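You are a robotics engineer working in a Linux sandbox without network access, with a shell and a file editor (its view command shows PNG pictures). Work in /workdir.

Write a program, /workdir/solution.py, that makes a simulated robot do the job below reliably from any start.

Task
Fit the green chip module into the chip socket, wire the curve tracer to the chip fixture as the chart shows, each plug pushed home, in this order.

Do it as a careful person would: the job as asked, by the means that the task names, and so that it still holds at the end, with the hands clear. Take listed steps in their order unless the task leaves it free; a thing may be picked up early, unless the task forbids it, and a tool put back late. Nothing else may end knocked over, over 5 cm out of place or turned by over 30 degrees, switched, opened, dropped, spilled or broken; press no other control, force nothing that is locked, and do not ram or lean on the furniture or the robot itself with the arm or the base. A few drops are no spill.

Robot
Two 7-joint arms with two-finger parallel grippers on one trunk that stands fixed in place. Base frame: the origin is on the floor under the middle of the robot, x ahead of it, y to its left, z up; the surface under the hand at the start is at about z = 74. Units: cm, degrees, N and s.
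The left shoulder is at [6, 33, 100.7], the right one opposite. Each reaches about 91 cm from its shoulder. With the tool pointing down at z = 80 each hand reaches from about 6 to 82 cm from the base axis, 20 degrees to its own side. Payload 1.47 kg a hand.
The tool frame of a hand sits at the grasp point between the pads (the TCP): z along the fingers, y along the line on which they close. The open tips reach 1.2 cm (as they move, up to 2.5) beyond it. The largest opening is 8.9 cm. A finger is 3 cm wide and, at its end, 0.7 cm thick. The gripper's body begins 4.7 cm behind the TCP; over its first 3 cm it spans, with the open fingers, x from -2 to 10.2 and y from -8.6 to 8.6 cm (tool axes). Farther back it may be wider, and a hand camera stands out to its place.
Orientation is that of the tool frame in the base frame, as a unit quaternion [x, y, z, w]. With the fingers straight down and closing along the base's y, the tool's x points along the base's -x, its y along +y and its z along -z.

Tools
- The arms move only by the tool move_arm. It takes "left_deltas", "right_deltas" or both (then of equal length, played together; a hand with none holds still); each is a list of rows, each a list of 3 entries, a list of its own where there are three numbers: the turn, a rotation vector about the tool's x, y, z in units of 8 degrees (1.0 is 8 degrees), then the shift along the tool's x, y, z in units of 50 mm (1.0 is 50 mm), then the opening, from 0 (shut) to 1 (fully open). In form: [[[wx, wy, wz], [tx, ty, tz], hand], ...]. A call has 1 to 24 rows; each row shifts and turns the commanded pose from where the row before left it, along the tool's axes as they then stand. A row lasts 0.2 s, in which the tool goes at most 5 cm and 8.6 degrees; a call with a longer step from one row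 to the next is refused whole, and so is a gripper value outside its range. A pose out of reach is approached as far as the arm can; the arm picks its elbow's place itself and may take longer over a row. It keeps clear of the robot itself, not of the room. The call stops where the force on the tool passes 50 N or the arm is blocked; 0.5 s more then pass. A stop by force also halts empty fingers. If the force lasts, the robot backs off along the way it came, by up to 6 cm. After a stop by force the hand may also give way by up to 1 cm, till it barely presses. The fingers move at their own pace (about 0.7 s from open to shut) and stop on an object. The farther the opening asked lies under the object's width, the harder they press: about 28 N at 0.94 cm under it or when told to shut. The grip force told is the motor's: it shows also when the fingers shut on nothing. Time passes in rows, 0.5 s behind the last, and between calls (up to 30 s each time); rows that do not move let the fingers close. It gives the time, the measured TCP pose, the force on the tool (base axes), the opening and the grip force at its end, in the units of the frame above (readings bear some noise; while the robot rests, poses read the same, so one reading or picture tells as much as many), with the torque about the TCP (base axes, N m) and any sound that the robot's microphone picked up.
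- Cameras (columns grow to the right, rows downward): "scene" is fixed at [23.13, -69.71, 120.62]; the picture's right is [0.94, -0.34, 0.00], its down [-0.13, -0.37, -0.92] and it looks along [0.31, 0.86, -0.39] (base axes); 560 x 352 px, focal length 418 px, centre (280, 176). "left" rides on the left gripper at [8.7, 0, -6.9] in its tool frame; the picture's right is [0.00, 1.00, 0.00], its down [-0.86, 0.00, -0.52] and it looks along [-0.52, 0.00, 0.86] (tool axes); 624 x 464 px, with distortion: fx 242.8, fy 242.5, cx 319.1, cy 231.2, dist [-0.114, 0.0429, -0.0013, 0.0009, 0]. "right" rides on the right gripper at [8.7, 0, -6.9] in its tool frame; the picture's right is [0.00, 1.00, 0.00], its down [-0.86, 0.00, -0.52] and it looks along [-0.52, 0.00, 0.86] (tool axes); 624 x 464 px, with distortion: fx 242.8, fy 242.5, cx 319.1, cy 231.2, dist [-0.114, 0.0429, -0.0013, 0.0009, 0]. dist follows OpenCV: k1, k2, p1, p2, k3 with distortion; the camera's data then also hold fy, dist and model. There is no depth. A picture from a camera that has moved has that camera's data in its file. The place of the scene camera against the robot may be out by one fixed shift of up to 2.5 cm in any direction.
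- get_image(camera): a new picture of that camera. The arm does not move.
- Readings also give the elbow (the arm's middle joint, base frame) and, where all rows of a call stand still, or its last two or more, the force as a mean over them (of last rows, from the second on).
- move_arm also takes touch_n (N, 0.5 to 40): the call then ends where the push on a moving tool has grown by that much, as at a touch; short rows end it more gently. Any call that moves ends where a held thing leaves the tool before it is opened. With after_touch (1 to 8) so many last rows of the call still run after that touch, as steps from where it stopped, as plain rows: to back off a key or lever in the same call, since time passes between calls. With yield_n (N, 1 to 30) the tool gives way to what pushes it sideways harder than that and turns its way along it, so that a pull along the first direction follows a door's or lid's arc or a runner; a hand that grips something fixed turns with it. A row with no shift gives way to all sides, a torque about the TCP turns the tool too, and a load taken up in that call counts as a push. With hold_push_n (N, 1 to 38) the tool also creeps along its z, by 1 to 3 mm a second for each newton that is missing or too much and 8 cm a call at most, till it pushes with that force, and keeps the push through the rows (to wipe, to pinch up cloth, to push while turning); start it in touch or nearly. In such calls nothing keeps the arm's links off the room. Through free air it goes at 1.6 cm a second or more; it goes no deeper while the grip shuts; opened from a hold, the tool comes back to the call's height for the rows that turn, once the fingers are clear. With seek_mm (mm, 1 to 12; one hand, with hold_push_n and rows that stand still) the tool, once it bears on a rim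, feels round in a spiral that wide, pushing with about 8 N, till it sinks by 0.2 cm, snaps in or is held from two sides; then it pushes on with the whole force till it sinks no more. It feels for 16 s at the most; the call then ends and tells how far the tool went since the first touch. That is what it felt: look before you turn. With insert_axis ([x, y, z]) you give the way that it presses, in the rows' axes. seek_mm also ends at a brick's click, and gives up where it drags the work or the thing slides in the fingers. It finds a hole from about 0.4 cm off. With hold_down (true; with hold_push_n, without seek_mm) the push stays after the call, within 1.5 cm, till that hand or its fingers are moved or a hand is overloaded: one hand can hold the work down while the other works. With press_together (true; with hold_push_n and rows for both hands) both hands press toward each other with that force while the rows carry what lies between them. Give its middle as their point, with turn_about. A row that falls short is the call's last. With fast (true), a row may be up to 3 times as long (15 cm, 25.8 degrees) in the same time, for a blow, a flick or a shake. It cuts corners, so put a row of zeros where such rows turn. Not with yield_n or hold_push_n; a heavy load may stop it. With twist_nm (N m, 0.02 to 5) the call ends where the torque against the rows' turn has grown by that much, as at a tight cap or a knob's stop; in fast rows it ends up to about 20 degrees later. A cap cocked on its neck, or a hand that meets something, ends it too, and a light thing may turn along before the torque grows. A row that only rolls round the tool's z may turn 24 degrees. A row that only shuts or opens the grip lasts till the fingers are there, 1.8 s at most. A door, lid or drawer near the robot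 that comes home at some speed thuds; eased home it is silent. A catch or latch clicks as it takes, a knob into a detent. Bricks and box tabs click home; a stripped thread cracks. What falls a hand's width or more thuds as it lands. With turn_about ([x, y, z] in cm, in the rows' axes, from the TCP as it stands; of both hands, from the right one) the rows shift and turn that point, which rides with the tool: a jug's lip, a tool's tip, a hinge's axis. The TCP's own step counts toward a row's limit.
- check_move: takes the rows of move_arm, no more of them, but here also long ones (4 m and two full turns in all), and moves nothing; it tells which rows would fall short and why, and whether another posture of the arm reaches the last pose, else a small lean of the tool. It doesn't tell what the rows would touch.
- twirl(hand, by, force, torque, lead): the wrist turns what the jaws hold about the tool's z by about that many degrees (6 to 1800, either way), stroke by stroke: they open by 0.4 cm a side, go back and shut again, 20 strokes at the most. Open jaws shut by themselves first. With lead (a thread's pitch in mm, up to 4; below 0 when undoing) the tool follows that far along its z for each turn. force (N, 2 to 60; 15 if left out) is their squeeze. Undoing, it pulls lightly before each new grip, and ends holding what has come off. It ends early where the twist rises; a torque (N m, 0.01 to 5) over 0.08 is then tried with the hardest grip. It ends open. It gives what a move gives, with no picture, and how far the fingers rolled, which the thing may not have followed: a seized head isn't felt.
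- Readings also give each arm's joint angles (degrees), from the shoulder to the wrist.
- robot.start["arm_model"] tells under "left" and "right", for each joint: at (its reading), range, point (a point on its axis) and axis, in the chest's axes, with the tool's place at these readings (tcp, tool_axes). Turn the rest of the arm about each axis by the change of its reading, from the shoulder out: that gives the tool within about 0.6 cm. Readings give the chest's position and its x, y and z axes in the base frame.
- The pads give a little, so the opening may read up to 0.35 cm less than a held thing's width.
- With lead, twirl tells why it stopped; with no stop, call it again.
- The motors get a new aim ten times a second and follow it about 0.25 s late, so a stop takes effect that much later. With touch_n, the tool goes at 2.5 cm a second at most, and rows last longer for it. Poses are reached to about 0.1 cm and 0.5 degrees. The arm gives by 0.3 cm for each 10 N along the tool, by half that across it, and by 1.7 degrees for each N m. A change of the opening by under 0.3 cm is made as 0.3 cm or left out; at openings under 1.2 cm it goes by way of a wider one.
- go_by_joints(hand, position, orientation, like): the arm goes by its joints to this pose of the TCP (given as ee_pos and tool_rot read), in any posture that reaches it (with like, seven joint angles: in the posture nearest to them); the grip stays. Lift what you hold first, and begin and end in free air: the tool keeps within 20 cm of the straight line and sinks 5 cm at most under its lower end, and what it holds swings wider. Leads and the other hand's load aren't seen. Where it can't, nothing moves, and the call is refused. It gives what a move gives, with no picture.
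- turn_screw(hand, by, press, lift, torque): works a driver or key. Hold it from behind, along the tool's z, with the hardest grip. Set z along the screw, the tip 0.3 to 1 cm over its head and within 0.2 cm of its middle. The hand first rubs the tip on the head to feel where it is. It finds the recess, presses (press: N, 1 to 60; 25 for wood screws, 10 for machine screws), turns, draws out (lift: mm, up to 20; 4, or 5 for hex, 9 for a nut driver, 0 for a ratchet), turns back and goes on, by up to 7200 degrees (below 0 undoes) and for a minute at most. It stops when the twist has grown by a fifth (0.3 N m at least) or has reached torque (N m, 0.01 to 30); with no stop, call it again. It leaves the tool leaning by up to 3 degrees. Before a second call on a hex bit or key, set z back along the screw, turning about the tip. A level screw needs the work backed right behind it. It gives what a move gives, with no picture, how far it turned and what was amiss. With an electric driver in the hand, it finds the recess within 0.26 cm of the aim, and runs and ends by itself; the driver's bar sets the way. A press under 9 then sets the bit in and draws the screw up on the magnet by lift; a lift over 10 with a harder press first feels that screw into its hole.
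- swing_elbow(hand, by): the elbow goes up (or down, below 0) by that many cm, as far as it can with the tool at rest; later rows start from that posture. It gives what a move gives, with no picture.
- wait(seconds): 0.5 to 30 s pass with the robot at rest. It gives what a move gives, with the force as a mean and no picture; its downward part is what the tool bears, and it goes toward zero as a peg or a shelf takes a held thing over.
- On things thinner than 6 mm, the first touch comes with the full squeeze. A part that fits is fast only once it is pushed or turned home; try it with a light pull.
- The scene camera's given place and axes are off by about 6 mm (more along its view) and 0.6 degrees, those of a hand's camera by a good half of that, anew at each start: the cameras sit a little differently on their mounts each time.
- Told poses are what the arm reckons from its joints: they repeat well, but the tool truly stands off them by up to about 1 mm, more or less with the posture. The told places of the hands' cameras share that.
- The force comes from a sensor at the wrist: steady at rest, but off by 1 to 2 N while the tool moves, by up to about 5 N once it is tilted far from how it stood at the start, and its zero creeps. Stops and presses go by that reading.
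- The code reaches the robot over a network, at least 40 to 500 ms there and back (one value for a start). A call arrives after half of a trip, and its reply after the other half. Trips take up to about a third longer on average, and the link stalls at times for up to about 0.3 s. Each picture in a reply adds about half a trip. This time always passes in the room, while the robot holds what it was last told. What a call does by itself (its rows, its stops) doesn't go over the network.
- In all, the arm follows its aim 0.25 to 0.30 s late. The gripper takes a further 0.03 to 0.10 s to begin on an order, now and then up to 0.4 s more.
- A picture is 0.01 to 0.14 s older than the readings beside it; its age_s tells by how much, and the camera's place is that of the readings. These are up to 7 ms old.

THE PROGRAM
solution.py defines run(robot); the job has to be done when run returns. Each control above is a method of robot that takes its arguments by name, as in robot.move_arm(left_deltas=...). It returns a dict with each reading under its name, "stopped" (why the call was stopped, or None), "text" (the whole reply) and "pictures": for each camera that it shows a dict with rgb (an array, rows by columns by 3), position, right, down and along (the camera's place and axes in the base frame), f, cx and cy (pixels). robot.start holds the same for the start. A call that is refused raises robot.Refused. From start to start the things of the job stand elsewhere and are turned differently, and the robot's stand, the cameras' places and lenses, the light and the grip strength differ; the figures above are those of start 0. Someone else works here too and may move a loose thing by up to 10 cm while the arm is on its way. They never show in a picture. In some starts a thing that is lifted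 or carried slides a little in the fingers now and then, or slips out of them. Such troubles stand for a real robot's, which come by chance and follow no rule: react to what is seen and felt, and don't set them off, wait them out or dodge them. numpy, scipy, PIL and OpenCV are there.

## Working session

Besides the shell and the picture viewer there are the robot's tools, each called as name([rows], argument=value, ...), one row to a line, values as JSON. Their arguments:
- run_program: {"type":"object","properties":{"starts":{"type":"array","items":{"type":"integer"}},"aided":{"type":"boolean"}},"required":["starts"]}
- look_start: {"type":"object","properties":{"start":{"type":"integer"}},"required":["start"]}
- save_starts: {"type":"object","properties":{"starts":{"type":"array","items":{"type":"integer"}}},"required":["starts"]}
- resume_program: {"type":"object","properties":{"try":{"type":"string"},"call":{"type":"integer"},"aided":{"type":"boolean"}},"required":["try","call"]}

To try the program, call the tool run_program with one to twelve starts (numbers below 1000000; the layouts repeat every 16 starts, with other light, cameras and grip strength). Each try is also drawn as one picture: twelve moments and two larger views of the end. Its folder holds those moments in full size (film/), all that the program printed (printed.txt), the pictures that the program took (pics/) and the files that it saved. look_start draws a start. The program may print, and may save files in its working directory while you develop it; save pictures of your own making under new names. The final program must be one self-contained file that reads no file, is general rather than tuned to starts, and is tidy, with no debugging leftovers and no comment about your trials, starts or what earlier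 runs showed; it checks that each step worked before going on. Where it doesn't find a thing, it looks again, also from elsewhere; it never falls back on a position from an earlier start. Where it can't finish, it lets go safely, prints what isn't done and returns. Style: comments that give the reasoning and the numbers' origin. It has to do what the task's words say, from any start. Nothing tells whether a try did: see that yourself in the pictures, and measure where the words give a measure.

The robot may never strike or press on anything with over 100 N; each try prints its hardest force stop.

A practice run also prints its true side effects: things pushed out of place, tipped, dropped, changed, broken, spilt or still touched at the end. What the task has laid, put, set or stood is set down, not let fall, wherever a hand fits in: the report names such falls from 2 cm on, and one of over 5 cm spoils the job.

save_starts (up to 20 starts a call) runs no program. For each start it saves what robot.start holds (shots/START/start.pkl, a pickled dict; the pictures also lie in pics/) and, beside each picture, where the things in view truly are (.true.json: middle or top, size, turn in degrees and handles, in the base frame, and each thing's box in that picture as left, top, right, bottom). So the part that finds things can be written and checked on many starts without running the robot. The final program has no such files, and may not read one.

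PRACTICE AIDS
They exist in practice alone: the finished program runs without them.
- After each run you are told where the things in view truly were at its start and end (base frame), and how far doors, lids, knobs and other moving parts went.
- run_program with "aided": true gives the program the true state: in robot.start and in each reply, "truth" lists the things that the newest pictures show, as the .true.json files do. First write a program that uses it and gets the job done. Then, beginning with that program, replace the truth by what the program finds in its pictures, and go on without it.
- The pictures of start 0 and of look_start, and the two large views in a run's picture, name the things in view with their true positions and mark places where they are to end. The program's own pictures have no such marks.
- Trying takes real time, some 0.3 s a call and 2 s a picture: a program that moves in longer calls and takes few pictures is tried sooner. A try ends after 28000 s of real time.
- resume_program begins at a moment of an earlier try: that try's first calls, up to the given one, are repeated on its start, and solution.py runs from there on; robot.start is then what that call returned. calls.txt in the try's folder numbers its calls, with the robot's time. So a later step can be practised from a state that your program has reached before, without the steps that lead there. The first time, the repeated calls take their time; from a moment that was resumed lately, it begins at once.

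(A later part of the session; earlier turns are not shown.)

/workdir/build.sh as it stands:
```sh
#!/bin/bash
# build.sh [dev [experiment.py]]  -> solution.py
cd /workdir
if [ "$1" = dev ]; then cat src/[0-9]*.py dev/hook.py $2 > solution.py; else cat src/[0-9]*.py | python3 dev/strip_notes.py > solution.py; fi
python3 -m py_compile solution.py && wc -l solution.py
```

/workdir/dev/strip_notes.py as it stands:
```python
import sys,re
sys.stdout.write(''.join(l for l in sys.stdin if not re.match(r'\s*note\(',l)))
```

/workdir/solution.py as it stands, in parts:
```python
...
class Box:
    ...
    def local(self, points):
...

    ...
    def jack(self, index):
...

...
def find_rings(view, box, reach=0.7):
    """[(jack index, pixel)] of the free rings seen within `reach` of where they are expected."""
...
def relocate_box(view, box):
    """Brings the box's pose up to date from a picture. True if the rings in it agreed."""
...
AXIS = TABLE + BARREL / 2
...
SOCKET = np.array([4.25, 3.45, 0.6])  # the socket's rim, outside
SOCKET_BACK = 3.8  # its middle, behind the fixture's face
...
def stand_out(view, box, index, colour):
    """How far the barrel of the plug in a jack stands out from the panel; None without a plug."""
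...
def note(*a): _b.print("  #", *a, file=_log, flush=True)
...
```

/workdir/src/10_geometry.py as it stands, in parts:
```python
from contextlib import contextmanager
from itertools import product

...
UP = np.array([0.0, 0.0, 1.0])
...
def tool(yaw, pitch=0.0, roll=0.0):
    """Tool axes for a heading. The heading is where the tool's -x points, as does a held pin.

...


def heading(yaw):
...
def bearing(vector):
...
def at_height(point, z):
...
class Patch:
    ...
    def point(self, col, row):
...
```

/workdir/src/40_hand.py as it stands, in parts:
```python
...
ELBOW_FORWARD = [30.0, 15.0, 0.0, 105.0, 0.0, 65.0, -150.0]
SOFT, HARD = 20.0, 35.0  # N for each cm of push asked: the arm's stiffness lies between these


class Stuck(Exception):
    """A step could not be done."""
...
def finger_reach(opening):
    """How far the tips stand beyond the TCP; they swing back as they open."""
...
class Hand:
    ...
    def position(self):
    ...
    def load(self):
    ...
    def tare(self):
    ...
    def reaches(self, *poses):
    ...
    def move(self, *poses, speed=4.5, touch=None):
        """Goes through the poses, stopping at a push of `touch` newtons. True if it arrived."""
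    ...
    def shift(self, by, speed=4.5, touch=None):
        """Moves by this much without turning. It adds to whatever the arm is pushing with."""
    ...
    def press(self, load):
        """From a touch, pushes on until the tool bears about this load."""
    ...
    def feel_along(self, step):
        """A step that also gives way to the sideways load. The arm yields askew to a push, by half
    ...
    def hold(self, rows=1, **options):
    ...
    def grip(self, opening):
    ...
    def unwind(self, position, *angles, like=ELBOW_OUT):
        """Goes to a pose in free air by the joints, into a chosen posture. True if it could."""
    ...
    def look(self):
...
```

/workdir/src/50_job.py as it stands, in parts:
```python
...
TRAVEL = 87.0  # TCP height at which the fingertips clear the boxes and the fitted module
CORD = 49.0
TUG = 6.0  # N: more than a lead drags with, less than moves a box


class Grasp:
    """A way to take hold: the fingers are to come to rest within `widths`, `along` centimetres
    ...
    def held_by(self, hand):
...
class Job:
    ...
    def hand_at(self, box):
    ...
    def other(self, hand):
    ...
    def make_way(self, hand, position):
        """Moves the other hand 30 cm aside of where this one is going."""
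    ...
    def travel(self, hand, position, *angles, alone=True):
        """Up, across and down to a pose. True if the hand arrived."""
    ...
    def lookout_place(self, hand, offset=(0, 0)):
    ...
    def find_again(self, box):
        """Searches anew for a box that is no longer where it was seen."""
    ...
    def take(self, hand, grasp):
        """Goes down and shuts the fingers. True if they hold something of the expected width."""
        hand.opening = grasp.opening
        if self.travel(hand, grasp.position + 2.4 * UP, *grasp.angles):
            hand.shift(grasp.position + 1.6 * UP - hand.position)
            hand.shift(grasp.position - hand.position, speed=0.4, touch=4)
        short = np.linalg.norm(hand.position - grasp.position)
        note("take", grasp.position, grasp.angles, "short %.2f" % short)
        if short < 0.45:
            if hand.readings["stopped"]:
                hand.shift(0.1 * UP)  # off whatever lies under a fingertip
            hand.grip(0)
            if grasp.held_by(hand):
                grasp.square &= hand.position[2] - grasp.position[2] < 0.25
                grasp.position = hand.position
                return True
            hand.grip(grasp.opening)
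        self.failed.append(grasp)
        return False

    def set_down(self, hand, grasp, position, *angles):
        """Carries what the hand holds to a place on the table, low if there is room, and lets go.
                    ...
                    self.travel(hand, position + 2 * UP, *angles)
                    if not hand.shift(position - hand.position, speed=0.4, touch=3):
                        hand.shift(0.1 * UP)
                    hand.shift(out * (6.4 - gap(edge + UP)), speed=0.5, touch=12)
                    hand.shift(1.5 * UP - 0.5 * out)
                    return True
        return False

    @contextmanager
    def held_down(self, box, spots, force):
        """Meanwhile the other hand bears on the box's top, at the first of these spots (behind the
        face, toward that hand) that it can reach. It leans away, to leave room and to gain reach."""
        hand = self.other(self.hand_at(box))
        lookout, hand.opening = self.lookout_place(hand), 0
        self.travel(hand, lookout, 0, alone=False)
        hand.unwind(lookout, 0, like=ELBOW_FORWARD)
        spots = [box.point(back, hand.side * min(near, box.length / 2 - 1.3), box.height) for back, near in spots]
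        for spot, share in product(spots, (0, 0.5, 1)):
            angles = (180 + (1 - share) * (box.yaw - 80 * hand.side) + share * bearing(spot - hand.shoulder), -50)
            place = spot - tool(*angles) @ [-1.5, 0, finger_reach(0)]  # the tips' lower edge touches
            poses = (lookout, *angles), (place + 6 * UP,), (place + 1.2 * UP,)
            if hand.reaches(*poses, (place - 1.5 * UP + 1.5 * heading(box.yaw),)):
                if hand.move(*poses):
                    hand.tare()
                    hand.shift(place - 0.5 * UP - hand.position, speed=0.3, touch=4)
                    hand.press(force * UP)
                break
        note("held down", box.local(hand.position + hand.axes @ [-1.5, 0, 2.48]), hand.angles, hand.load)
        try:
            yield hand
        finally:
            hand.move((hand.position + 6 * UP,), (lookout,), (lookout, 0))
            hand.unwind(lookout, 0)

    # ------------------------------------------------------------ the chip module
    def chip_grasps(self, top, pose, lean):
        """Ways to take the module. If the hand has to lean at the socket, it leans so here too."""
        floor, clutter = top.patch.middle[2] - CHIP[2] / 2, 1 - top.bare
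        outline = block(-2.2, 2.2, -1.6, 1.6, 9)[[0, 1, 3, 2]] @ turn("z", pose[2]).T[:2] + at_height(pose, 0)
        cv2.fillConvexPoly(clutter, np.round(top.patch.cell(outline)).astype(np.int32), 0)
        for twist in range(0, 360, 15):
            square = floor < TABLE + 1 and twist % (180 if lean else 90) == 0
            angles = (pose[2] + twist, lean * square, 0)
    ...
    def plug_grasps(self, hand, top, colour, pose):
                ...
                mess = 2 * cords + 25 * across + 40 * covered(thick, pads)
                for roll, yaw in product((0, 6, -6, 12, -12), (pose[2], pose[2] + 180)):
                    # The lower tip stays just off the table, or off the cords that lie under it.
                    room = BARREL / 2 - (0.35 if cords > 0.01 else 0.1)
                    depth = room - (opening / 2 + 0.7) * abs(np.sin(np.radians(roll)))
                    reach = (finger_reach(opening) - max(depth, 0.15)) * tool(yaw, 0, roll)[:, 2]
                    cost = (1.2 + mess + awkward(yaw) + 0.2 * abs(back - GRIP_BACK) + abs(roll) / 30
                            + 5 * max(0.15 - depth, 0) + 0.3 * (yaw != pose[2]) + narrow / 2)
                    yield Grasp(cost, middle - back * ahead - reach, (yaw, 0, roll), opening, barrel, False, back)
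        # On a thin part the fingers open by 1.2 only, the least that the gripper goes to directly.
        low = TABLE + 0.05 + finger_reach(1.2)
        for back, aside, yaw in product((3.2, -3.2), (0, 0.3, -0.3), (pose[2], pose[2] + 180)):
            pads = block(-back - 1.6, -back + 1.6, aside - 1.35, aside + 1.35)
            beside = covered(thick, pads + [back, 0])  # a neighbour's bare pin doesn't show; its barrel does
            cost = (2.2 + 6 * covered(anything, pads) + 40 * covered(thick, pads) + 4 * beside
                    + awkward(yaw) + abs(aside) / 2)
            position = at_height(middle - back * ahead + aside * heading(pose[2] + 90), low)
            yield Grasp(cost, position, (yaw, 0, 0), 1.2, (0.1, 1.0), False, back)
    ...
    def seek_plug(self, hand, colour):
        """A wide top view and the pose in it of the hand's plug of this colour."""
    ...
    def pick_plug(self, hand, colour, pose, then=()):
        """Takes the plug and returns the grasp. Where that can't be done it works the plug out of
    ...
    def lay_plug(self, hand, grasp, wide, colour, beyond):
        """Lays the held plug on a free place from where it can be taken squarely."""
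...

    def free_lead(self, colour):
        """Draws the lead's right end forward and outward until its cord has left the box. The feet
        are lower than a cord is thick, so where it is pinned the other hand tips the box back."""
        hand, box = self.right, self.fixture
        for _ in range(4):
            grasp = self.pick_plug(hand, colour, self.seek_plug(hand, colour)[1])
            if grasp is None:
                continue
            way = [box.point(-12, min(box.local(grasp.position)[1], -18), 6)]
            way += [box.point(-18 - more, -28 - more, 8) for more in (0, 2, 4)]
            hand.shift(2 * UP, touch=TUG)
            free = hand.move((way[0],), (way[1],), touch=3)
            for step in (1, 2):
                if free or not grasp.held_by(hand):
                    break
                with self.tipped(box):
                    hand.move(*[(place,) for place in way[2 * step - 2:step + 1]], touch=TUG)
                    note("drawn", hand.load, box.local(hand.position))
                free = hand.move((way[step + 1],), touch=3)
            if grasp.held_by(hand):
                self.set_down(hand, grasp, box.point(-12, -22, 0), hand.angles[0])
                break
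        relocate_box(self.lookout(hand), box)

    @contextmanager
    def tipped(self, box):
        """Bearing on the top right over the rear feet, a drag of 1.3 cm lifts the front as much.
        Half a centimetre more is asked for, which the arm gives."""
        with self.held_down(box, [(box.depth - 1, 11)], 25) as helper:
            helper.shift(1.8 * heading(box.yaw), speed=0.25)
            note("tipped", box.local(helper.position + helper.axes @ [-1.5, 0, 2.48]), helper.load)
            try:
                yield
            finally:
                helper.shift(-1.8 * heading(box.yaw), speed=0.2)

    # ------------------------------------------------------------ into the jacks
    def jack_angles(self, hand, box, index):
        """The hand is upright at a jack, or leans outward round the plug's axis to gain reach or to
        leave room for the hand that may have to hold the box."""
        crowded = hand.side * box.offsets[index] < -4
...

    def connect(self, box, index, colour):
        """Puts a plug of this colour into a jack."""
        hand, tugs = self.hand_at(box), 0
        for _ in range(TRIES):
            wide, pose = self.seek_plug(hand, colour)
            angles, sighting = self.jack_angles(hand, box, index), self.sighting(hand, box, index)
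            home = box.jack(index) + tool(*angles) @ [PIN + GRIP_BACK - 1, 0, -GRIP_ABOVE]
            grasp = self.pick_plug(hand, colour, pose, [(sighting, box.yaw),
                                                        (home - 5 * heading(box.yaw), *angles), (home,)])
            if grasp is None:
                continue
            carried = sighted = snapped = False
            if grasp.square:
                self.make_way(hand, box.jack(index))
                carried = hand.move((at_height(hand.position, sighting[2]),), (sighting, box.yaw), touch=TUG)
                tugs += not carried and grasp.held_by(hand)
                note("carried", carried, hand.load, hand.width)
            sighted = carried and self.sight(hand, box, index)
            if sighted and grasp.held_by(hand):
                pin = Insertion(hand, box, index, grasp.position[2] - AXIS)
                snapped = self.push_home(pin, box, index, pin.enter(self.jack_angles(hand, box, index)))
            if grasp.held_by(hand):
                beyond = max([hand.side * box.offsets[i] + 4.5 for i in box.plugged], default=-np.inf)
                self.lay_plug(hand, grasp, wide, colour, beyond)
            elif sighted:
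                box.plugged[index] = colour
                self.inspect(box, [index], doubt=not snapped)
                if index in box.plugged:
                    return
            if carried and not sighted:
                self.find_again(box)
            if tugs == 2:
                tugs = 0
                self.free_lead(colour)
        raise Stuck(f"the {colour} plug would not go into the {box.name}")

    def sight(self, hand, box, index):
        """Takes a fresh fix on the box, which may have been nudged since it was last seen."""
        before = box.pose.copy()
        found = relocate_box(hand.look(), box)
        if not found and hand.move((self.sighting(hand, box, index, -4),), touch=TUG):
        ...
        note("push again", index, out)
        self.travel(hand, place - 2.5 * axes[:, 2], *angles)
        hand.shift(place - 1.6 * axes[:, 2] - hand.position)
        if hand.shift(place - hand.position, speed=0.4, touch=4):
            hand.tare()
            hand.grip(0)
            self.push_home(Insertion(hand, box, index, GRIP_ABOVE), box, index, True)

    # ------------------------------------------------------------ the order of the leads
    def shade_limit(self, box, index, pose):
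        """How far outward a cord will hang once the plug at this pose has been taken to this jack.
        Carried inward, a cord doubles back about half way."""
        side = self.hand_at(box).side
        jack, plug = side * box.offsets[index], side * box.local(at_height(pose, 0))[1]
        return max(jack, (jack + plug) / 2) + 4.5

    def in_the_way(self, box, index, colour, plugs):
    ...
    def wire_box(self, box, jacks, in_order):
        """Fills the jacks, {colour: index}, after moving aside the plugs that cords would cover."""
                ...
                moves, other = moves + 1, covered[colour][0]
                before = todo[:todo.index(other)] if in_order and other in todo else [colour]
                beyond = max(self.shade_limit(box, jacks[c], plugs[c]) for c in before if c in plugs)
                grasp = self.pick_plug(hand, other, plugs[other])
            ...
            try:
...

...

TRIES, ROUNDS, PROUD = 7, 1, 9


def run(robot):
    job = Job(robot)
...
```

```bash
cd /workdir; cp -r src v/src_014; cat > src/45_insertion.py <<'EOF'
# ---------------------------------------------------------------- pushing a plug home
GRIP_BACK = 0.6  # the TCP behind the barrel's middle: the pads then stop 0.6 short of the panel
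GRIP_ABOVE = 2.05  # and above its axis: the fingertips then reach 0.4 past it
PIN_TIP = 3.0  # the pin's tip ahead of the barrel's middle
PIN = 1.5
PLUG_OPENING = 2.2  # the open fingers still fit between plugs in neighbouring jacks
MOST_LEAN = 20.0  # rolled any farther round a plug, the gripper's body meets the box's top


class Insertion:
    """A held plug on its way into a jack. Depths are those of the pin's tip past the panel.

    Only the snap tells that it is home: a box may slide away under less than the plug needs.
    The hand is upright, or leans outward round the plug's axis to gain reach.
    """

    def __init__(self, hand, box, index, below=GRIP_ABOVE):
        self.hand, self.jack, self.yaw, self.ahead = hand, box.jack(index), box.yaw, heading(box.yaw)
        self.tip = np.array([-GRIP_BACK - PIN_TIP, 0, below])
        self.lean = hand.lean(self.jack + below * UP)
        self.snaps = hand.link.snaps

    def pose(self, tip, lean):
        angles = (self.yaw, 0, -self.hand.side * lean)
        return (tip - tool(*angles) @ self.tip, *angles)

    def pose_at(self, depth):
        return self.pose(self.jack + depth * self.ahead, self.lean)

    def shift_to(self, depth):
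        return self.jack + depth * self.ahead - self.hand.position - self.hand.axes @ self.tip

    @property
    def depth(self):
        return -self.shift_to(0) @ self.ahead

    @property
    def push(self):
        return -self.hand.load @ self.ahead

    @property
    def home(self):
        return self.hand.link.snaps > self.snaps

    def enter(self):
        """Brings the pin into the mouth of the jack, by feel if need be. True if it is in."""
        ready, *angles = self.pose_at(-2.4)
        if not (self.hand.move((ready + 5 * UP, *angles), speed=2) and self.hand.move((ready,), touch=TUG)):
            return False
        # Short steps, all forward, take up the joints' play and leave the aim within a millimetre.
        for stand_off in (-1.4, -0.6):
            self.hand.shift(self.shift_to(stand_off))
        self.hand.tare()
        note("aim error", self.shift_to(self.depth))
        self.hand.shift(self.shift_to(0.55), speed=0.2, touch=4)
        note("touch at %.2f" % self.depth, self.shift_to(self.depth), self.hand.load)
        self.feel(0.3, lambda: self.depth > 0.7 or self.push > 5)
        touched = self.depth
        if touched < 0.35 and not self.home:
            self.hand.hold(4, hold_push_n=8, seek_mm=5, insert_axis=[-1, 0, 0])
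            note("seek to %.2f" % self.depth, self.shift_to(self.depth))
        return self.home or self.depth > min(0.35, touched + 0.2)

    def feel(self, step, enough):
        """Goes in, or out, by steps until the plug snaps home or it is `enough()`."""
        for _ in range(16):
            if self.home or enough() or not self.hand.feel_along(step * self.ahead):
                return

    def twist(self, push, lean):
        """Rolls the plug round its own axis to this lean, and brings the load toward this push."""
        hand = self.hand
        tip = hand.position + hand.axes @ self.tip
        start = np.r_[tip, -hand.side * hand.angles[2]]
        end = np.r_[tip + np.clip((hand.load + push * self.ahead) / 25, -0.3, 0.3), lean]
        return hand.move(*[self.pose(step[:3], step[3]) for step in np.linspace(start, end, 5)[1:]])

    def work_in(self, pushes, deepest, least_lean):
        """Twists to and fro under a growing push. That turns the friction, up to 35 N in a
        straight push, sideways, and the pin creeps home under some 10 N."""
        leans = (min(least_lean + 20, MOST_LEAN), least_lean)
        for push, lean in zip(pushes, cycle(leans)):
            if self.home or self.depth > deepest or not self.twist(push, lean):
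                return

    def holds(self):
        """Whether the jack keeps the plug. One that follows a light pull is drawn back."""
        self.feel(-0.4, lambda: self.depth < -0.3 or self.push < -5)
        if self.home or self.depth >= -0.3:
            return True
        self.hand.shift(min(-2.4 - self.depth, 0) * self.ahead)
        return False

    def ease(self):
        """Takes the load off, rather by too little than too much: a plug may pull out at 5 N."""
        self.hand.shift(self.hand.load / HARD)

    def let_go(self):
        self.hand.grip(PLUG_OPENING)


EOF
python3 - <<'EOF'
import re
p='/workdir/src/10_geometry.py'; s=open(p).read()
s=s.replace("from itertools import product","from itertools import cycle, product"); open(p,'w').write(s)
p='/workdir/src/40_hand.py'; s=open(p).read()
s=s.replace("""the arm's stiffness lies between these
""","""the arm's stiffness lies between these
TUG = 6.0  # N: more than a lead drags with, less than moves a box
"""); open(p,'w').write(s)
p='/workdir/src/50_job.py'; s=open(p).read()
def rep(a,b):
    global s
    assert s.count(a)==1,(s.count(a),a); s=s.replace(a,b)
def between(a,b,new):
    global s
    i=s.index(a); j=s.index(b,i); s=s[:i]+new+s[j:]
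rep('''CORD = 49.0
TUG = 6.0  # N: more than a lead drags with, less than moves a box
''','''CORD = 49.0  # a lead's length between its plugs
PROUD = 3.8  # a barrel that is home seems to stand out by 3.1 to 3.5 from the panel
TRIES = 12  # for one plug; working it out of a corner and laying it straight count as tries
ROUNDS = 3  # of wiring and looking over
''')
rep('''TRIES, ROUNDS, PROUD = 7, 1, 9


''','')
rep('''        if self.travel(hand, grasp.position + 2.4 * UP, *grasp.angles):
            hand.shift(grasp.position + 1.6 * UP - hand.position)
''','''        if (self.travel(hand, at_height(grasp.position, max(TRAVEL, grasp.position[2] + 3)), *grasp.angles)
                and hand.shift(grasp.position + 2.4 * UP - hand.position, touch=TUG)):
            hand.shift(grasp.position + 1.6 * UP - hand.position)
''')
between('''    @contextmanager
    def held_down''','''    # ------------------------------------------------------------ the chip module''','''    @contextmanager
    def helping(self, hand, opening, poses):
        """Meanwhile the hand has come across and down to a touch, at the first of these poses that
        it can reach with some to spare. Gives whether it got there."""
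        lookout, arrived = self.lookout_place(hand), False
        self.travel(hand, lookout, 0, alone=False)
        hand.unwind(lookout, 0, like=ELBOW_FORWARD)
        hand.opening = opening
        for place, yaw, pitch in poses:
            way = (lookout, yaw, pitch), (place + 6 * UP,), (place + 1.2 * UP,)
            if hand.reaches(*way, (place + [1.5, 0, -1.5],), (place + [1.5, 0, 1.5], yaw, pitch - 8 * np.sign(pitch))):
                arrived = hand.move(*way)
                break
        if arrived:
            hand.tare()
            hand.shift(place - 0.5 * UP - hand.position, speed=0.3, touch=4)
        try:
            yield arrived
        finally:
            hand.move((hand.position + 6 * UP,), (lookout,), (lookout, 0))
            hand.opening = min(hand.opening, PLUG_OPENING)
            hand.unwind(lookout, 0)

''')
rep('''                    yield Grasp(cost, middle - back * ahead - reach, (yaw, 0, roll), opening, barrel, False, back)
''','''                    square = (back, roll, yaw) == (GRIP_BACK, 0, pose[2]) and mess - 2 * cords < 0.1
                    yield Grasp(cost - 0.4 * square, middle - back * ahead - reach, (yaw, 0, roll), opening,
                                barrel, square, back)
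''')
between('''    def free_lead(self, colour):''','''    def connect(self''','''    def free_lead(self, colour):
        """Draws the lead's right end forward and outward until its cord has left the box. The feet
        are lower than a cord is thick and may have hooked it, so the box's front is lifted for that."""
        hand, box = self.right, self.fixture
        for _ in range(4):
            grasp = self.pick_plug(hand, colour, self.seek_plug(hand, colour)[1])
            if grasp is None:
                continue
            # Leaning outward takes the camera out of the other hand's way.
            yaw, outward = hand.angles[0], min(box.local(hand.position)[1], -20)
            hand.move((hand.position + 3 * UP, yaw, -25 * np.cos(np.radians(grasp.twist))), touch=TUG)
            with self.front_lifted():
                free = hand.move((box.point(-11, outward, 7),), (box.point(-17, outward - 6, 10),), touch=TUG)
                note("drawn", free, hand.load, box.local(hand.position))
            relocate_box(hand.look(), box)
            if grasp.held_by(hand):
                self.set_down(hand, grasp, box.point(-12, -22, 0), yaw)
            if free:
                break
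        relocate_box(self.lookout(hand), box)

    @contextmanager
    def front_lifted(self):
        """Meanwhile the left hand has the fixture by the socket's rim and tips it on its rear feet.
        A centimetre there lifts the front by 1.5; pushing back with 6 N spares the arm half the load."""
        hand, box = self.left, self.fixture
        corner = box.point(SOCKET_BACK - 1.3, 0, box.height)  # for the fingertips' lowest corners
        poses = [(corner - tool(box.yaw, lean) @ [1.5, 0, finger_reach(SOCKET[1])], box.yaw, lean)
                 for lean in (12, 20, 28, 36)]
        with self.helping(hand, SOCKET[1] + 1.6, poses) as arrived:
            if not arrived:
                yield
                return
            hand.shift(0.1 * UP)
            hand.grip(0)
            lean, top = hand.angles[1], hand.position[2] + 1.0
            for step in range(1, 13):
                if hand.position[2] < top and abs(hand.width - SOCKET[1]) < 0.4:
                    give = np.clip((hand.load + 6 * heading(box.yaw)) / SOFT, -0.3, 0.3)
                    hand.move((hand.position + at_height(give, 0.3), box.yaw, lean - min(step, 8)))
                    note("lifting", hand.position[2] - top + 1, hand.load, hand.angles, hand.width)
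            try:
                yield
            finally:
                hand.move((hand.position - 0.6 * UP - 0.6 * heading(box.yaw), box.yaw, lean), speed=0.2)
                hand.press(np.zeros(3))
                note("lowered", hand.position[2] - top + 1, hand.load)
                hand.grip(SOCKET[1] + 1.6)

    # ------------------------------------------------------------ into the jacks
    def sighting(self, box, index, aside=6.5):
        """Where the hand looks at a jack from: aside, so that the fingers don't hide it."""
        offset = box.offsets[index]
        return box.point(-7.5, offset + (aside if offset < 2 else -aside), 12.5)

''')
between('''    def connect(self''','''    # ------------------------------------------------------------ the order of the leads''','''    def connect(self, box, index, colour):
        """Puts a plug of this colour into a jack."""
        hand, tugs = self.hand_at(box), 0
        for _ in range(TRIES):
            wide, pose = self.seek_plug(hand, colour)
            sighting, plan = self.sighting(box, index), Insertion(hand, box, index)
            grasp = self.pick_plug(hand, colour, pose, [(sighting, box.yaw), plan.pose_at(-2.4), plan.pose_at(PIN + 1)])
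            if grasp is None:
                continue
            carried = False
            if grasp.square:
                self.make_way(hand, box.jack(index))
                carried = hand.move((at_height(hand.position, sighting[2]),), (sighting, box.yaw), touch=TUG)
                tugs += not carried and grasp.held_by(hand)
                note("carried", carried, hand.load, hand.width)
            sighted = carried and self.sight(hand, box, index)
            if sighted and grasp.held_by(hand) and self.insert(hand, box, index, colour, grasp):
                return
            if grasp.held_by(hand):
                beyond = max([hand.side * box.offsets[i] + 4.5 for i in box.plugged], default=-np.inf)
                self.lay_plug(hand, grasp, wide, colour, beyond)
            if carried:
                self.find_again(box)
            if tugs == 2:
                tugs = 0
                self.free_lead(colour)
        raise Stuck(f"the {colour} plug would not go into the {box.name}")

    def sight(self, hand, box, index):
        """Takes a fresh fix on the box, which may have been nudged since it was last seen. False if
        it is not where it was; a last free ring, though, may well be hidden by a cord."""
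        note("before sighting", box.pose)
        found = relocate_box(hand.look(), box)
        if not found and hand.move((self.sighting(box, index, -6.5),), touch=TUG):
            found = relocate_box(hand.look(), box)
        note("sighted", found, box.pose)
        return found or len(box.free) < 2

    def insert(self, hand, box, index, colour, grasp):
        """Takes the held plug into its jack. True if it stays there."""
        pin = Insertion(hand, box, index, grasp.position[2] - AXIS)
        if pin.enter():
            self.push_home(pin, box, index)
        if not pin.holds():
            return False
        pin.let_go()
        box.plugged[index] = colour
        self.inspect(box, [index], doubt=not pin.home)
        return index in box.plugged

    def push_home(self, pin, box, index):
        """Works an entered plug in until it snaps. If the box slides away first, it is held down."""
        pin.work_in(np.arange(6, 16, 0.4), PIN + 0.35, pin.lean - 10)
        if not pin.home:
            note("sliding", pin.depth, pin.hand.load)
            pin.twist(0, MOST_LEAN)
            helper = self.other(pin.hand)
            with self.helping(helper, 0, self.holding_poses(helper, box, index)) as arrived:
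                if arrived:
                    helper.press(32 * UP)
                    note("held down", box.local(helper.position), helper.angles, helper.load)
                    pin.work_in(np.arange(10, 32, 1.0), pin.depth + 1.0, 8)
                    pin.ease()
        note("home", pin.home, "depth %.2f" % pin.depth, pin.hand.load, pin.shift_to(pin.depth))
        pin.ease()
        if pin.home and pin.depth > PIN + 0.4:
            box.pose[:2] -= pin.shift_to(PIN)[:2]

    def holding_poses(self, hand, box, index):
        """Poses in which the shut fingertips bear on a box's top, as near the jack's line as the
        other hand leaves room for. The hand leans away, which also gains it reach."""
        line = hand.side * box.offsets[index]
        for (back, aside), share in product(((8, 10), (5, 10), (4, 14), (4, box.length)), (0, 0.5, 1)):
            spot = box.point(back, hand.side * min(line + aside, box.length / 2 - 1.3), box.height)
            yaw = 180 + (1 - share) * (box.yaw - 80 * hand.side) + share * bearing(spot - hand.shoulder)
            yield spot - tool(yaw, -50) @ [-1.5, 0, finger_reach(0)], yaw, -50

    def inspect(self, box, indices, doubt=False):
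        """Looks at plugs in their jacks. One that stands out, or is in doubt, is pushed again. A jack
        counts as free again if no plug shows in it from two sides, and its bare ring does."""
        hand, seen, views = self.hand_at(box), {}, []
        for aside in (5, -5):
            self.travel(hand, box.point(-4, box.offsets[indices].mean() + aside * hand.side, 15), box.yaw)
            views.append(hand.look())
            relocate_box(views[-1], box)
            for index in indices:
                out = stand_out(views[-1], box, index, box.plugged[index])
                note("inspect", box.name, index, box.plugged[index], out, box.pose)
                if out is not None:
                    seen[index] = min(out, seen.get(index, out))
            if len(seen) == len(indices) and max(seen.values()) < PROUD:
                break
        for index in indices:
            if index not in seen:
                colour = box.plugged.pop(index)
                if not doubt and all(index not in dict(find_rings(view, box)) for view in views):
                    box.plugged[index] = colour
            elif doubt or seen[index] >= PROUD:
                self.push_again(hand, box, index, seen[index])

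    def push_again(self, hand, box, index, out):
        """Takes a plug where it stands in its jack, `out` from the panel, and pushes it home."""
        pin, hand.opening = Insertion(hand, box, index), PLUG_OPENING
        place, *angles = pin.pose_at(np.clip(PIN + 3.2 - out, 0, PIN))
        fingers = tool(*angles)[:, 2]
        note("push again", index, out)
        self.travel(hand, place - 2.5 * fingers, *angles)
        hand.shift(place - 1.6 * fingers - hand.position)
        if hand.shift(place - hand.position, speed=0.4, touch=4):
            hand.tare()
            hand.grip(0)
            if hand.width > 1:
                self.push_home(pin, box, index)
            pin.let_go()

''')
rep('''                before = todo[:todo.index(other)] if in_order and other in todo else [colour]
                beyond = max(self.shade_limit(box, jacks[c], plugs[c]) for c in before if c in plugs)''','''                earlier = todo[:todo.index(other)] if in_order and other in todo else [colour]
                beyond = max(self.shade_limit(box, jacks[c], plugs[c]) for c in earlier if c in plugs)''')
open(p,'w').write(s)
EOF
./build.sh dev; python3 -m pyflakes solution.py 2>&1 | head; sed -i 's/held down|next/held down|lifting|lowered|next/; s/# (touch|home|seek/# (touch|home|seek/' sm; grep -n "def find_again" -A 12 src/50_job.py
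```

```text
1714 solution.py
python3.13: No module named pyflakes
152:    def find_again(self, box):
153-        """Searches anew for a box that is no longer where it was seen."""
154-        hand, before = self.hand_at(box), box.pose
155-        self.travel(hand, box.point(-20, 0, 22), 0, 35)
156-        view = hand.look()
157-        if len(box.free) >= 3 and not relocate_box(view, box):
158-            box.pose = search_box(view, box)
159-            if box.pose is None or not relocate_box(view, box):
160-                box.pose = before
161-        note("find again", box.name, box.pose - before)
162-
163-    # ------------------------------------------------------------ handling in general
164-    def choose(self, grasps):
```

```bash
cd /workdir; python3 - <<'EOF'
p='/workdir/src/50_job.py'; s=open(p).read()
def rep(a,b):
    global s
    assert s.count(a)==1,(s.count(a),a); s=s.replace(a,b)
rep("(place + [1.5, 0, -1.5],), (place + [1.5, 0, 1.5], yaw, pitch - 8 * np.sign(pitch))):","(place + [1.5, 0, -1.5],)):")
rep("for lean in (12, 20, 28, 36)]","for lean in hand.lean(corner + 3 * UP) + np.array([10, 18])]")
rep("if len(box.free) >= 3 and not relocate_box(view, box):","if not relocate_box(view, box) and len(box.free) >= 3:")
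open(p,'w').write(s)
EOF
./build.sh dev
```

```text
1714 solution.py
```

run_program(starts=[67,78,65,69,74,79,66,73], aided=true)

```text
start 67: the program ran to its end; ended at 890 s after 579 calls; force stops 0; side effects: none; picture: runs/022_start67/film.png
truly, at the start (base frame, cm): green chip module middle [60.3, -32.2, 74.9], turned 6.0 degrees; chip socket top [62.0, -14.6, 82.3], turned -92.0 degrees; blue test lead middle [38.1, 6.7, 74.2]; blue test plug middle [37.0, 33.8, 74.6], turned 3.0 degrees; blue test plug middle [39.1, -20.3, 74.6], turned -178.0 degrees; red test lead middle [50.9, 7.2, 74.3]; red test plug middle [47.9, 33.5, 74.6], turned -5.0 degrees; red test plug middle [53.0, -19.2, 74.6], turned 179.0 degrees; green test lead middle [49.8, -10.1, 74.3]; green test plug middle [45.5, 15.8, 74.6], turned -7.0 degrees; green test plug middle [54.3, -36.5, 74.6], turned -170.0 degrees; black test lead middle [50.3, -1.8, 74.2]; black test plug middle [51.7, 25.1, 74.6], turned -174.0 degrees; black test plug middle [48.5, -28.8, 74.6], turned 4.0 degrees; yellow test lead middle [60.0, -14.0, 74.2]; yellow test plug middle [56.5, 12.9, 74.6], turned 52.0 degrees
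truly, at the end (base frame, cm): green chip module middle [61.9, -14.6, 83.1], turned 88.0 degrees; chip socket top [61.9, -14.6, 82.2], turned -92.0 degrees; blue test lead middle [45.1, -3.2, 75.9]; blue test plug middle [58.9, 9.3, 78.2], turned -75.0 degrees; blue test plug middle [56.4, -19.3, 78.2], turned -94.0 degrees; red test lead middle [45.9, 7.5, 75.5]; red test plug middle [58.9, 21.9, 78.2], turned 76.0 degrees; red test plug middle [57.2, -6.2, 78.2], turned 90.0 degrees; green test lead middle [47.9, -5.8, 76.3]; green test plug middle [58.9, 13.5, 78.2], turned -89.0 degrees; green test plug middle [56.5, -25.9, 78.2], turned -93.0 degrees; black test lead middle [46.6, -3.7, 75.8]; black test plug middle [58.9, 5.1, 78.2], turned -89.0 degrees; black test plug middle [56.9, -16.1, 78.2], turned -91.0 degrees; yellow test lead middle [45.4, 3.0, 76.1]; yellow test plug middle [58.9, 17.7, 78.2], turned -90.0 degrees
Chart: red to jack 2, yellow to jack 3, green to jack 8, blue to jack 6, black to jack 5
Done.

start 78: the program ran to its end; ended at 5311 s after 2877 calls; force stops 7, the hardest at 65 N; side effects: none; picture: runs/022_start78/film.png
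truly, at the start (base frame, cm): green chip module middle [36.3, -11.9, 74.9], turned -76.0 degrees; chip socket top [61.9, 4.3, 82.3], turned -89.0 degrees; blue test lead middle [42.0, 31.1, 74.3]; blue test plug middle [46.8, 57.6, 74.6], turned -9.0 degrees; blue test plug middle [37.4, 4.5, 74.6], turned 169.0 degrees; red test lead middle [42.0, 11.1, 74.2]; red test plug middle [40.6, 38.0, 74.6], turned 12.0 degrees; red test plug middle [41.1, -15.9, 74.6], turned 178.0 degrees; green test lead middle [51.5, 8.1, 74.2]; green test plug middle [47.9, 34.9, 74.6], turned -174.0 degrees; green test plug middle [55.1, -18.7, 74.6], turned 10.0 degrees; black test lead middle [47.4, 21.3, 74.2]; black test plug middle [46.8, 48.4, 74.6], turned 171.0 degrees; black test plug middle [47.9, -5.7, 74.6], turned 55.0 degrees; yellow test lead middle [61.6, 11.2, 74.2]; yellow test plug middle [57.1, 37.9, 74.6], turned 10.0 degrees
truly, at the end (base frame, cm): green chip module middle [57.0, 7.8, 83.0], turned 85.0 degrees; chip socket top [50.7, 8.1, 82.3], turned -131.0 degrees; blue test lead middle [37.8, 26.5, 69.7]; blue test plug middle [59.1, 29.2, 78.2], turned -89.0 degrees; blue test plug middle [30.8, 25.0, 47.8], turned 175.0 degrees; red test lead middle [42.8, 33.0, 75.7]; red test plug middle [59.0, 41.8, 78.2], turned 89.0 degrees; red test plug middle [52.3, 17.7, 78.3], turned 49.0 degrees; green test lead middle [45.7, 13.0, 75.2]; green test plug middle [59.0, 33.4, 78.2], turned 127.0 degrees; green test plug middle [44.0, -8.7, 74.9], turned -4.0 degrees; black test lead middle [44.2, 9.0, 77.3]; black test plug middle [59.1, 25.0, 78.2], turned 86.0 degrees; black test plug middle [46.7, 0.8, 82.7], turned 36.0 degrees; yellow test lead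 middle [49.3, 11.5, 74.3]; yellow test plug middle [55.7, 34.4, 74.6], turned 16.0 degrees
Chart: red to jack 2, yellow to jack 3, green to jack 8, blue to jack 6, black to jack 5
Trouble: the yellow plug would not go into the curve tracer
Trouble: the yellow plug would not go into the chip fixture
Trouble: the green plug would not go into the chip fixture
Trouble: no loose blue plug was found
Trouble: no loose black plug was found
Trouble: the yellow plug would not go into the curve tracer
Trouble: the yellow plug would not go into the chip fixture
Trouble: the green plug would not go into the chip fixture
Trouble: no loose blue plug was found
Trouble: no loose black plug was found
Trouble: the yellow plug would not go into the curve tracer
Trouble: no loose yellow plug was found
Trouble: no loose green plug was found
Trouble: no loose blue plug was found
Trouble: no loose black plug was found
Not done: the yellow lead into the curve tracer; the yellow lead into the chip fixture; the green lead into the chip fixture; the blue lead into the chip fixture; the black lead into the chip fixture

start 65: the program ran to its end; ended at 1342 s after 740 calls; force stops 0; side effects: none; picture: runs/022_start65/film.png
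truly, at the start (base frame, cm): green chip module middle [45.3, -36.5, 74.9], turned 54.0 degrees; chip socket top [57.3, -10.0, 82.2], turned -92.0 degrees; blue test lead middle [37.7, 13.0, 74.3]; blue test plug middle [35.1, 39.8, 74.6], turned 11.0 degrees; blue test plug middle [39.9, -14.0, 74.6], turned -165.0 degrees; red test lead middle [33.0, 4.5, 74.2]; red test plug middle [34.8, 31.5, 74.6], turned 179.0 degrees; red test plug middle [30.7, -22.4, 74.6], turned -4.0 degrees; green test lead middle [40.0, -2.7, 74.2]; green test plug middle [41.8, 24.3, 74.6], turned 175.0 degrees; green test plug middle [38.3, -29.7, 74.6], turned -2.0 degrees; black test lead middle [48.9, -8.1, 74.2]; black test plug middle [45.7, 18.8, 74.6], turned 165.0 degrees; black test plug middle [52.4, -34.9, 74.6], turned 147.0 degrees; yellow test lead middle [49.1, 12.9, 74.2]; yellow test plug middle [47.7, 39.9, 74.6], turned 5.0 degrees
truly, at the end (base frame, cm): green chip module middle [57.3, -10.0, 83.1], turned 88.0 degrees; chip socket top [57.3, -10.0, 82.2], turned -92.0 degrees; blue test lead middle [42.8, 3.6, 75.9]; blue test plug middle [53.9, 14.3, 78.2], turned 89.0 degrees; blue test plug middle [52.2, -14.7, 78.2], turned -93.0 degrees; red test lead middle [40.6, 13.1, 75.7]; red test plug middle [53.9, 26.9, 78.2], turned -88.0 degrees; red test plug middle [52.5, -1.6, 78.2], turned -93.0 degrees; green test lead middle [44.6, -2.0, 75.9]; green test plug middle [54.0, 18.5, 78.2], turned -87.0 degrees; green test plug middle [51.9, -21.4, 78.2], turned 93.0 degrees; black test lead middle [39.7, -1.2, 75.6]; black test plug middle [53.9, 10.1, 78.2], turned -87.0 degrees; black test plug middle [52.2, -11.5, 78.2], turned 86.0 degrees; yellow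 test lead middle [46.8, 7.6, 75.0]; yellow test plug middle [53.9, 22.7, 78.2], turned -89.0 degrees
Chart: red to jack 2, yellow to jack 3, green to jack 8, blue to jack 6, black to jack 5
Trouble: the yellow plug would not go into the chip fixture
Trouble: no loose yellow plug was found
Trouble: no loose yellow plug was found
Not done: the yellow lead into the chip fixture

start 69: the program ran to its end; ended at 854 s after 464 calls; force stops 0; side effects: none; picture: runs/022_start69/film.png
truly, at the start (base frame, cm): green chip module middle [43.6, -23.3, 74.9], turned 41.0 degrees; chip socket top [56.5, 2.8, 82.2], turned -92.0 degrees; blue test lead middle [38.0, 28.1, 74.2]; blue test plug middle [43.2, 54.6, 74.6], turned -11.0 degrees; blue test plug middle [32.7, 1.6, 74.6], turned 168.0 degrees; red test lead middle [33.7, 15.1, 74.2]; red test plug middle [36.5, 42.0, 74.6], turned 174.0 degrees; red test plug middle [31.1, -11.8, 74.6], turned -5.0 degrees; green test lead middle [45.3, 8.5, 74.3]; green test plug middle [41.8, 34.9, 74.6], turned 176.0 degrees; green test plug middle [49.3, -18.1, 74.6], turned 8.0 degrees; black test lead middle [43.4, 17.3, 74.2]; black test plug middle [46.0, 44.1, 74.6], turned 170.0 degrees; black test plug middle [41.0, -9.6, 74.6], turned 31.0 degrees; yellow test lead middle [51.8, 26.1, 74.2]; yellow test plug middle [54.6, 53.0, 74.6], turned 2.0 degrees
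truly, at the end (base frame, cm): green chip module middle [56.4, 2.7, 83.1], turned 88.0 degrees; chip socket top [56.5, 2.8, 82.2], turned -92.0 degrees; blue test lead middle [40.8, 15.1, 76.0]; blue test plug middle [53.9, 29.3, 78.2], turned 89.0 degrees; blue test plug middle [51.3, -2.0, 78.2], turned -92.0 degrees; red test lead middle [40.7, 26.5, 75.7]; red test plug middle [54.0, 41.9, 78.2], turned -79.0 degrees; red test plug middle [51.7, 11.1, 78.2], turned -98.0 degrees; green test lead middle [44.6, 13.3, 75.6]; green test plug middle [53.9, 33.5, 78.2], turned 89.0 degrees; green test plug middle [51.2, -8.6, 78.2], turned -141.0 degrees; black test lead middle [40.9, 13.3, 75.7]; black test plug middle [54.0, 25.1, 78.2], turned -88.0 degrees; black test plug middle [51.4, 1.2, 78.2], turned -92.0 degrees; yellow test lead middle [42.4, 20.9, 75.8]; yellow test plug middle [54.0, 37.7, 78.2], turned 88.0 degrees
Chart: red to jack 2, yellow to jack 3, green to jack 8, blue to jack 6, black to jack 5
Done.

start 74: the program ran to its end; ended at 934 s after 582 calls; force stops 0; side effects: none; picture: runs/022_start74/film.png
truly, at the start (base frame, cm): green chip module middle [58.7, -25.3, 74.9], turned -64.0 degrees; chip socket top [68.0, -2.0, 82.2], turned -87.0 degrees; blue test lead middle [43.0, 11.8, 74.2]; blue test plug middle [43.7, 38.8, 74.6], turned -1.0 degrees; blue test plug middle [42.1, -15.3, 74.6], turned 178.0 degrees; red test lead middle [46.5, 22.5, 74.2]; red test plug middle [47.4, 49.6, 74.6], turned 178.0 degrees; red test plug middle [45.9, -4.5, 74.6], turned -1.0 degrees; green test lead middle [48.4, 10.2, 74.2]; green test plug middle [50.6, 37.1, 74.6], turned 175.0 degrees; green test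 plug middle [46.4, -16.8, 74.6], turned -2.0 degrees; black test lead middle [61.1, 2.2, 74.2]; black test plug middle [55.2, 27.8, 74.6], turned 2.0 degrees; black test plug middle [65.9, -24.1, 74.6], turned -169.0 degrees; yellow test lead middle [57.3, 18.9, 74.3]; yellow test plug middle [56.9, 45.7, 74.6], turned -178.0 degrees
truly, at the end (base frame, cm): green chip module middle [68.6, -2.1, 83.1], turned 93.0 degrees; chip socket top [68.6, -2.0, 82.2], turned -87.0 degrees; blue test lead middle [51.9, 8.4, 75.9]; blue test plug middle [63.9, 24.3, 78.2], turned -89.0 degrees; blue test plug middle [63.9, -7.2, 78.2], turned -88.0 degrees; red test lead middle [53.9, 18.3, 76.1]; red test plug middle [63.9, 36.9, 78.2], turned 79.0 degrees; red test plug middle [63.2, 5.9, 78.2], turned 101.0 degrees; green test lead middle [55.7, 7.9, 76.7]; green test plug middle [64.0, 28.5, 78.2], turned -88.0 degrees; green test plug middle [64.2, -13.8, 78.2], turned -88.0 degrees; black test lead middle [52.4, 4.8, 75.6]; black test plug middle [64.0, 20.1, 78.2], turned -1.0 degrees; black test plug middle [63.7, -3.9, 78.2], turned -87.0 degrees; yellow test lead middle [57.5, 16.8, 75.3]; yellow test plug middle [63.9, 32.7, 78.2], turned -90.0 degrees
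Chart: red to jack 2, yellow to jack 3, green to jack 8, blue to jack 6, black to jack 5
Done.

start 79: the program ran to its end; ended at 915 s after 506 calls; force stops 0; side effects: none; picture: runs/022_start79/film.png
truly, at the start (base frame, cm): green chip module middle [71.0, -16.1, 74.9], turned -44.0 degrees; chip socket top [67.8, 4.1, 82.2], turned -94.0 degrees; blue test lead middle [43.1, 14.8, 74.2]; blue test plug middle [44.3, 41.8, 74.6], turned -2.0 degrees; blue test plug middle [41.7, -12.2, 74.6], turned 177.0 degrees; red test lead middle [54.9, 8.0, 74.2]; red test plug middle [53.3, 35.0, 74.6], turned -177.0 degrees; red test plug middle [56.8, -19.0, 74.6], turned 4.0 degrees; green test lead middle [48.7, 15.3, 74.2]; green test plug middle [50.2, 42.3, 74.6], turned 176.0 degrees; green test plug middle [47.3, -11.8, 74.6], turned -1.0 degrees; black test lead middle [59.7, 8.9, 74.2]; black test plug middle [57.4, 35.8, 74.6], turned 177.0 degrees; black test plug middle [62.1, -18.1, 74.6], turned 53.0 degrees; yellow test lead middle [56.6, 20.2, 74.2]; yellow test plug middle [53.7, 47.1, 74.6], turned 11.0 degrees
truly, at the end (base frame, cm): green chip module middle [67.9, 4.1, 83.1], turned 85.0 degrees; chip socket top [67.8, 4.1, 82.2], turned -94.0 degrees; blue test lead middle [50.8, 15.2, 76.0]; blue test plug middle [64.0, 29.3, 78.2], turned 88.0 degrees; blue test plug middle [62.5, -0.5, 78.2], turned -95.0 degrees; red test lead middle [51.2, 27.3, 75.7]; red test plug middle [63.9, 41.9, 78.2], turned 89.0 degrees; red test plug middle [63.5, 12.7, 78.2], turned -96.0 degrees; green test lead middle [53.6, 13.9, 76.4]; green test plug middle [63.9, 33.5, 78.2], turned -81.0 degrees; green test plug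 middle [62.0, -7.0, 78.2], turned -96.0 degrees; black test lead middle [50.4, 12.1, 75.7]; black test plug middle [64.0, 25.1, 78.2], turned 89.0 degrees; black test plug middle [62.7, 2.8, 78.2], turned -99.0 degrees; yellow test lead middle [51.5, 23.1, 75.4]; yellow test plug middle [63.9, 37.7, 78.2], turned 89.0 degrees
Chart: red to jack 2, yellow to jack 3, green to jack 8, blue to jack 6, black to jack 5
Done.

start 66: the program ran to its end; ended at 945 s after 597 calls; force stops 0; side effects: none; picture: runs/022_start66/film.png
truly, at the start (base frame, cm): green chip module middle [44.0, -26.9, 74.9], turned 145.0 degrees; chip socket top [63.9, -2.2, 82.2], turned -90.0 degrees; blue test lead middle [46.3, 24.0, 74.2]; blue test plug middle [47.1, 51.0, 74.6], turned -5.0 degrees; blue test plug middle [43.8, -2.9, 74.6], turned 175.0 degrees; red test lead middle [39.1, 14.1, 74.2]; red test plug middle [36.0, 41.0, 74.6], turned -174.0 degrees; red test plug middle [42.4, -12.8, 74.6], turned 7.0 degrees; green test lead middle [45.1, 11.6, 74.3]; green test plug middle [45.3, 37.9, 74.6], turned -17.0 degrees; green test plug middle [45.7, -15.3, 74.6], turned 179.0 degrees; black test lead middle [51.3, 10.5, 74.2]; black test plug middle [51.8, 37.5, 74.6], turned 172.0 degrees; black test plug middle [50.7, -16.5, 74.6], turned 39.0 degrees; yellow test lead middle [58.8, 3.1, 74.2]; yellow test plug middle [56.9, 30.1, 74.6], turned 47.0 degrees
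truly, at the end (base frame, cm): green chip module middle [63.9, -2.2, 83.1], turned -92.0 degrees; chip socket top [63.9, -2.2, 82.2], turned -90.0 degrees; blue test lead middle [47.2, 10.0, 76.1]; blue test plug middle [59.0, 24.3, 78.2], turned -89.0 degrees; blue test plug middle [58.9, -7.1, 78.2], turned -91.0 degrees; red test lead middle [46.9, 20.6, 75.6]; red test plug middle [59.0, 36.9, 78.2], turned 89.0 degrees; red test plug middle [59.0, 6.1, 78.2], turned -102.0 degrees; green test lead middle [50.4, 8.0, 75.9]; green test plug middle [59.0, 28.5, 78.2], turned -86.0 degrees; green test plug middle [58.8, -13.7, 78.2], turned 100.0 degrees; black test lead middle [48.7, 5.2, 75.6]; black test plug middle [58.9, 20.1, 78.2], turned -89.0 degrees; black test plug middle [58.9, -3.8, 78.2], turned -91.0 degrees; yellow test lead middle [48.9, 14.6, 75.9]; yellow test plug middle [59.0, 32.7, 78.2], turned -90.0 degrees
Chart: red to jack 2, yellow to jack 3, green to jack 8, blue to jack 6, black to jack 5
Done.

start 73: the program ran to its end; ended at 708 s after 478 calls; force stops 0; side effects: none; picture: runs/022_start73/film.png
truly, at the start (base frame, cm): green chip module middle [47.4, -39.4, 74.9], turned 44.0 degrees; chip socket top [56.9, -12.3, 82.2], turned -88.0 degrees; blue test lead middle [34.1, 3.1, 74.2]; blue test plug middle [33.7, 30.2, 74.6], turned 1.0 degrees; blue test plug middle [34.4, -23.9, 74.6], turned -179.0 degrees; red test lead middle [40.0, 10.6, 74.2]; red test plug middle [45.1, 37.1, 74.6], turned 169.0 degrees; red test plug middle [35.1, -15.6, 74.6], turned -2.0 degrees; green test lead middle [39.6, 4.5, 74.3]; green test plug middle [38.4, 31.4, 74.6], turned -178.0 degrees; green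 test plug middle [40.3, -22.5, 74.6], turned 2.0 degrees; black test lead middle [45.1, -1.6, 74.2]; black test plug middle [44.3, 25.4, 74.6], turned 172.0 degrees; black test plug middle [45.9, -28.6, 74.6], turned 54.0 degrees; yellow test lead middle [50.8, 3.1, 74.2]; yellow test plug middle [51.3, 30.1, 74.6], turned 3.0 degrees
truly, at the end (base frame, cm): green chip module middle [56.9, -12.2, 83.1], turned 92.0 degrees; chip socket top [57.0, -12.3, 82.2], turned -88.0 degrees; blue test lead middle [41.1, -1.2, 76.1]; blue test plug middle [54.0, 14.3, 78.2], turned -89.0 degrees; blue test plug middle [52.2, -17.4, 78.2], turned -88.0 degrees; red test lead middle [40.8, 11.7, 75.7]; red test plug middle [54.0, 26.9, 78.2], turned -85.0 degrees; red test plug middle [51.6, -4.2, 78.2], turned -89.0 degrees; green test lead middle [44.7, -2.5, 76.6]; green test plug middle [53.9, 18.5, 78.2], turned 90.0 degrees; green test plug middle [52.3, -24.0, 78.2], turned -90.0 degrees; black test lead middle [41.9, -5.3, 76.0]; black test plug middle [54.0, 10.1, 78.2], turned 89.0 degrees; black test plug middle [52.0, -14.1, 78.2], turned 96.0 degrees; yellow test lead middle [41.0, 7.2, 75.4]; yellow test plug middle [54.0, 22.7, 78.2], turned -83.0 degrees
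Chart: red to jack 2, yellow to jack 3, green to jack 8, blue to jack 6, black to jack 5
Done.
```

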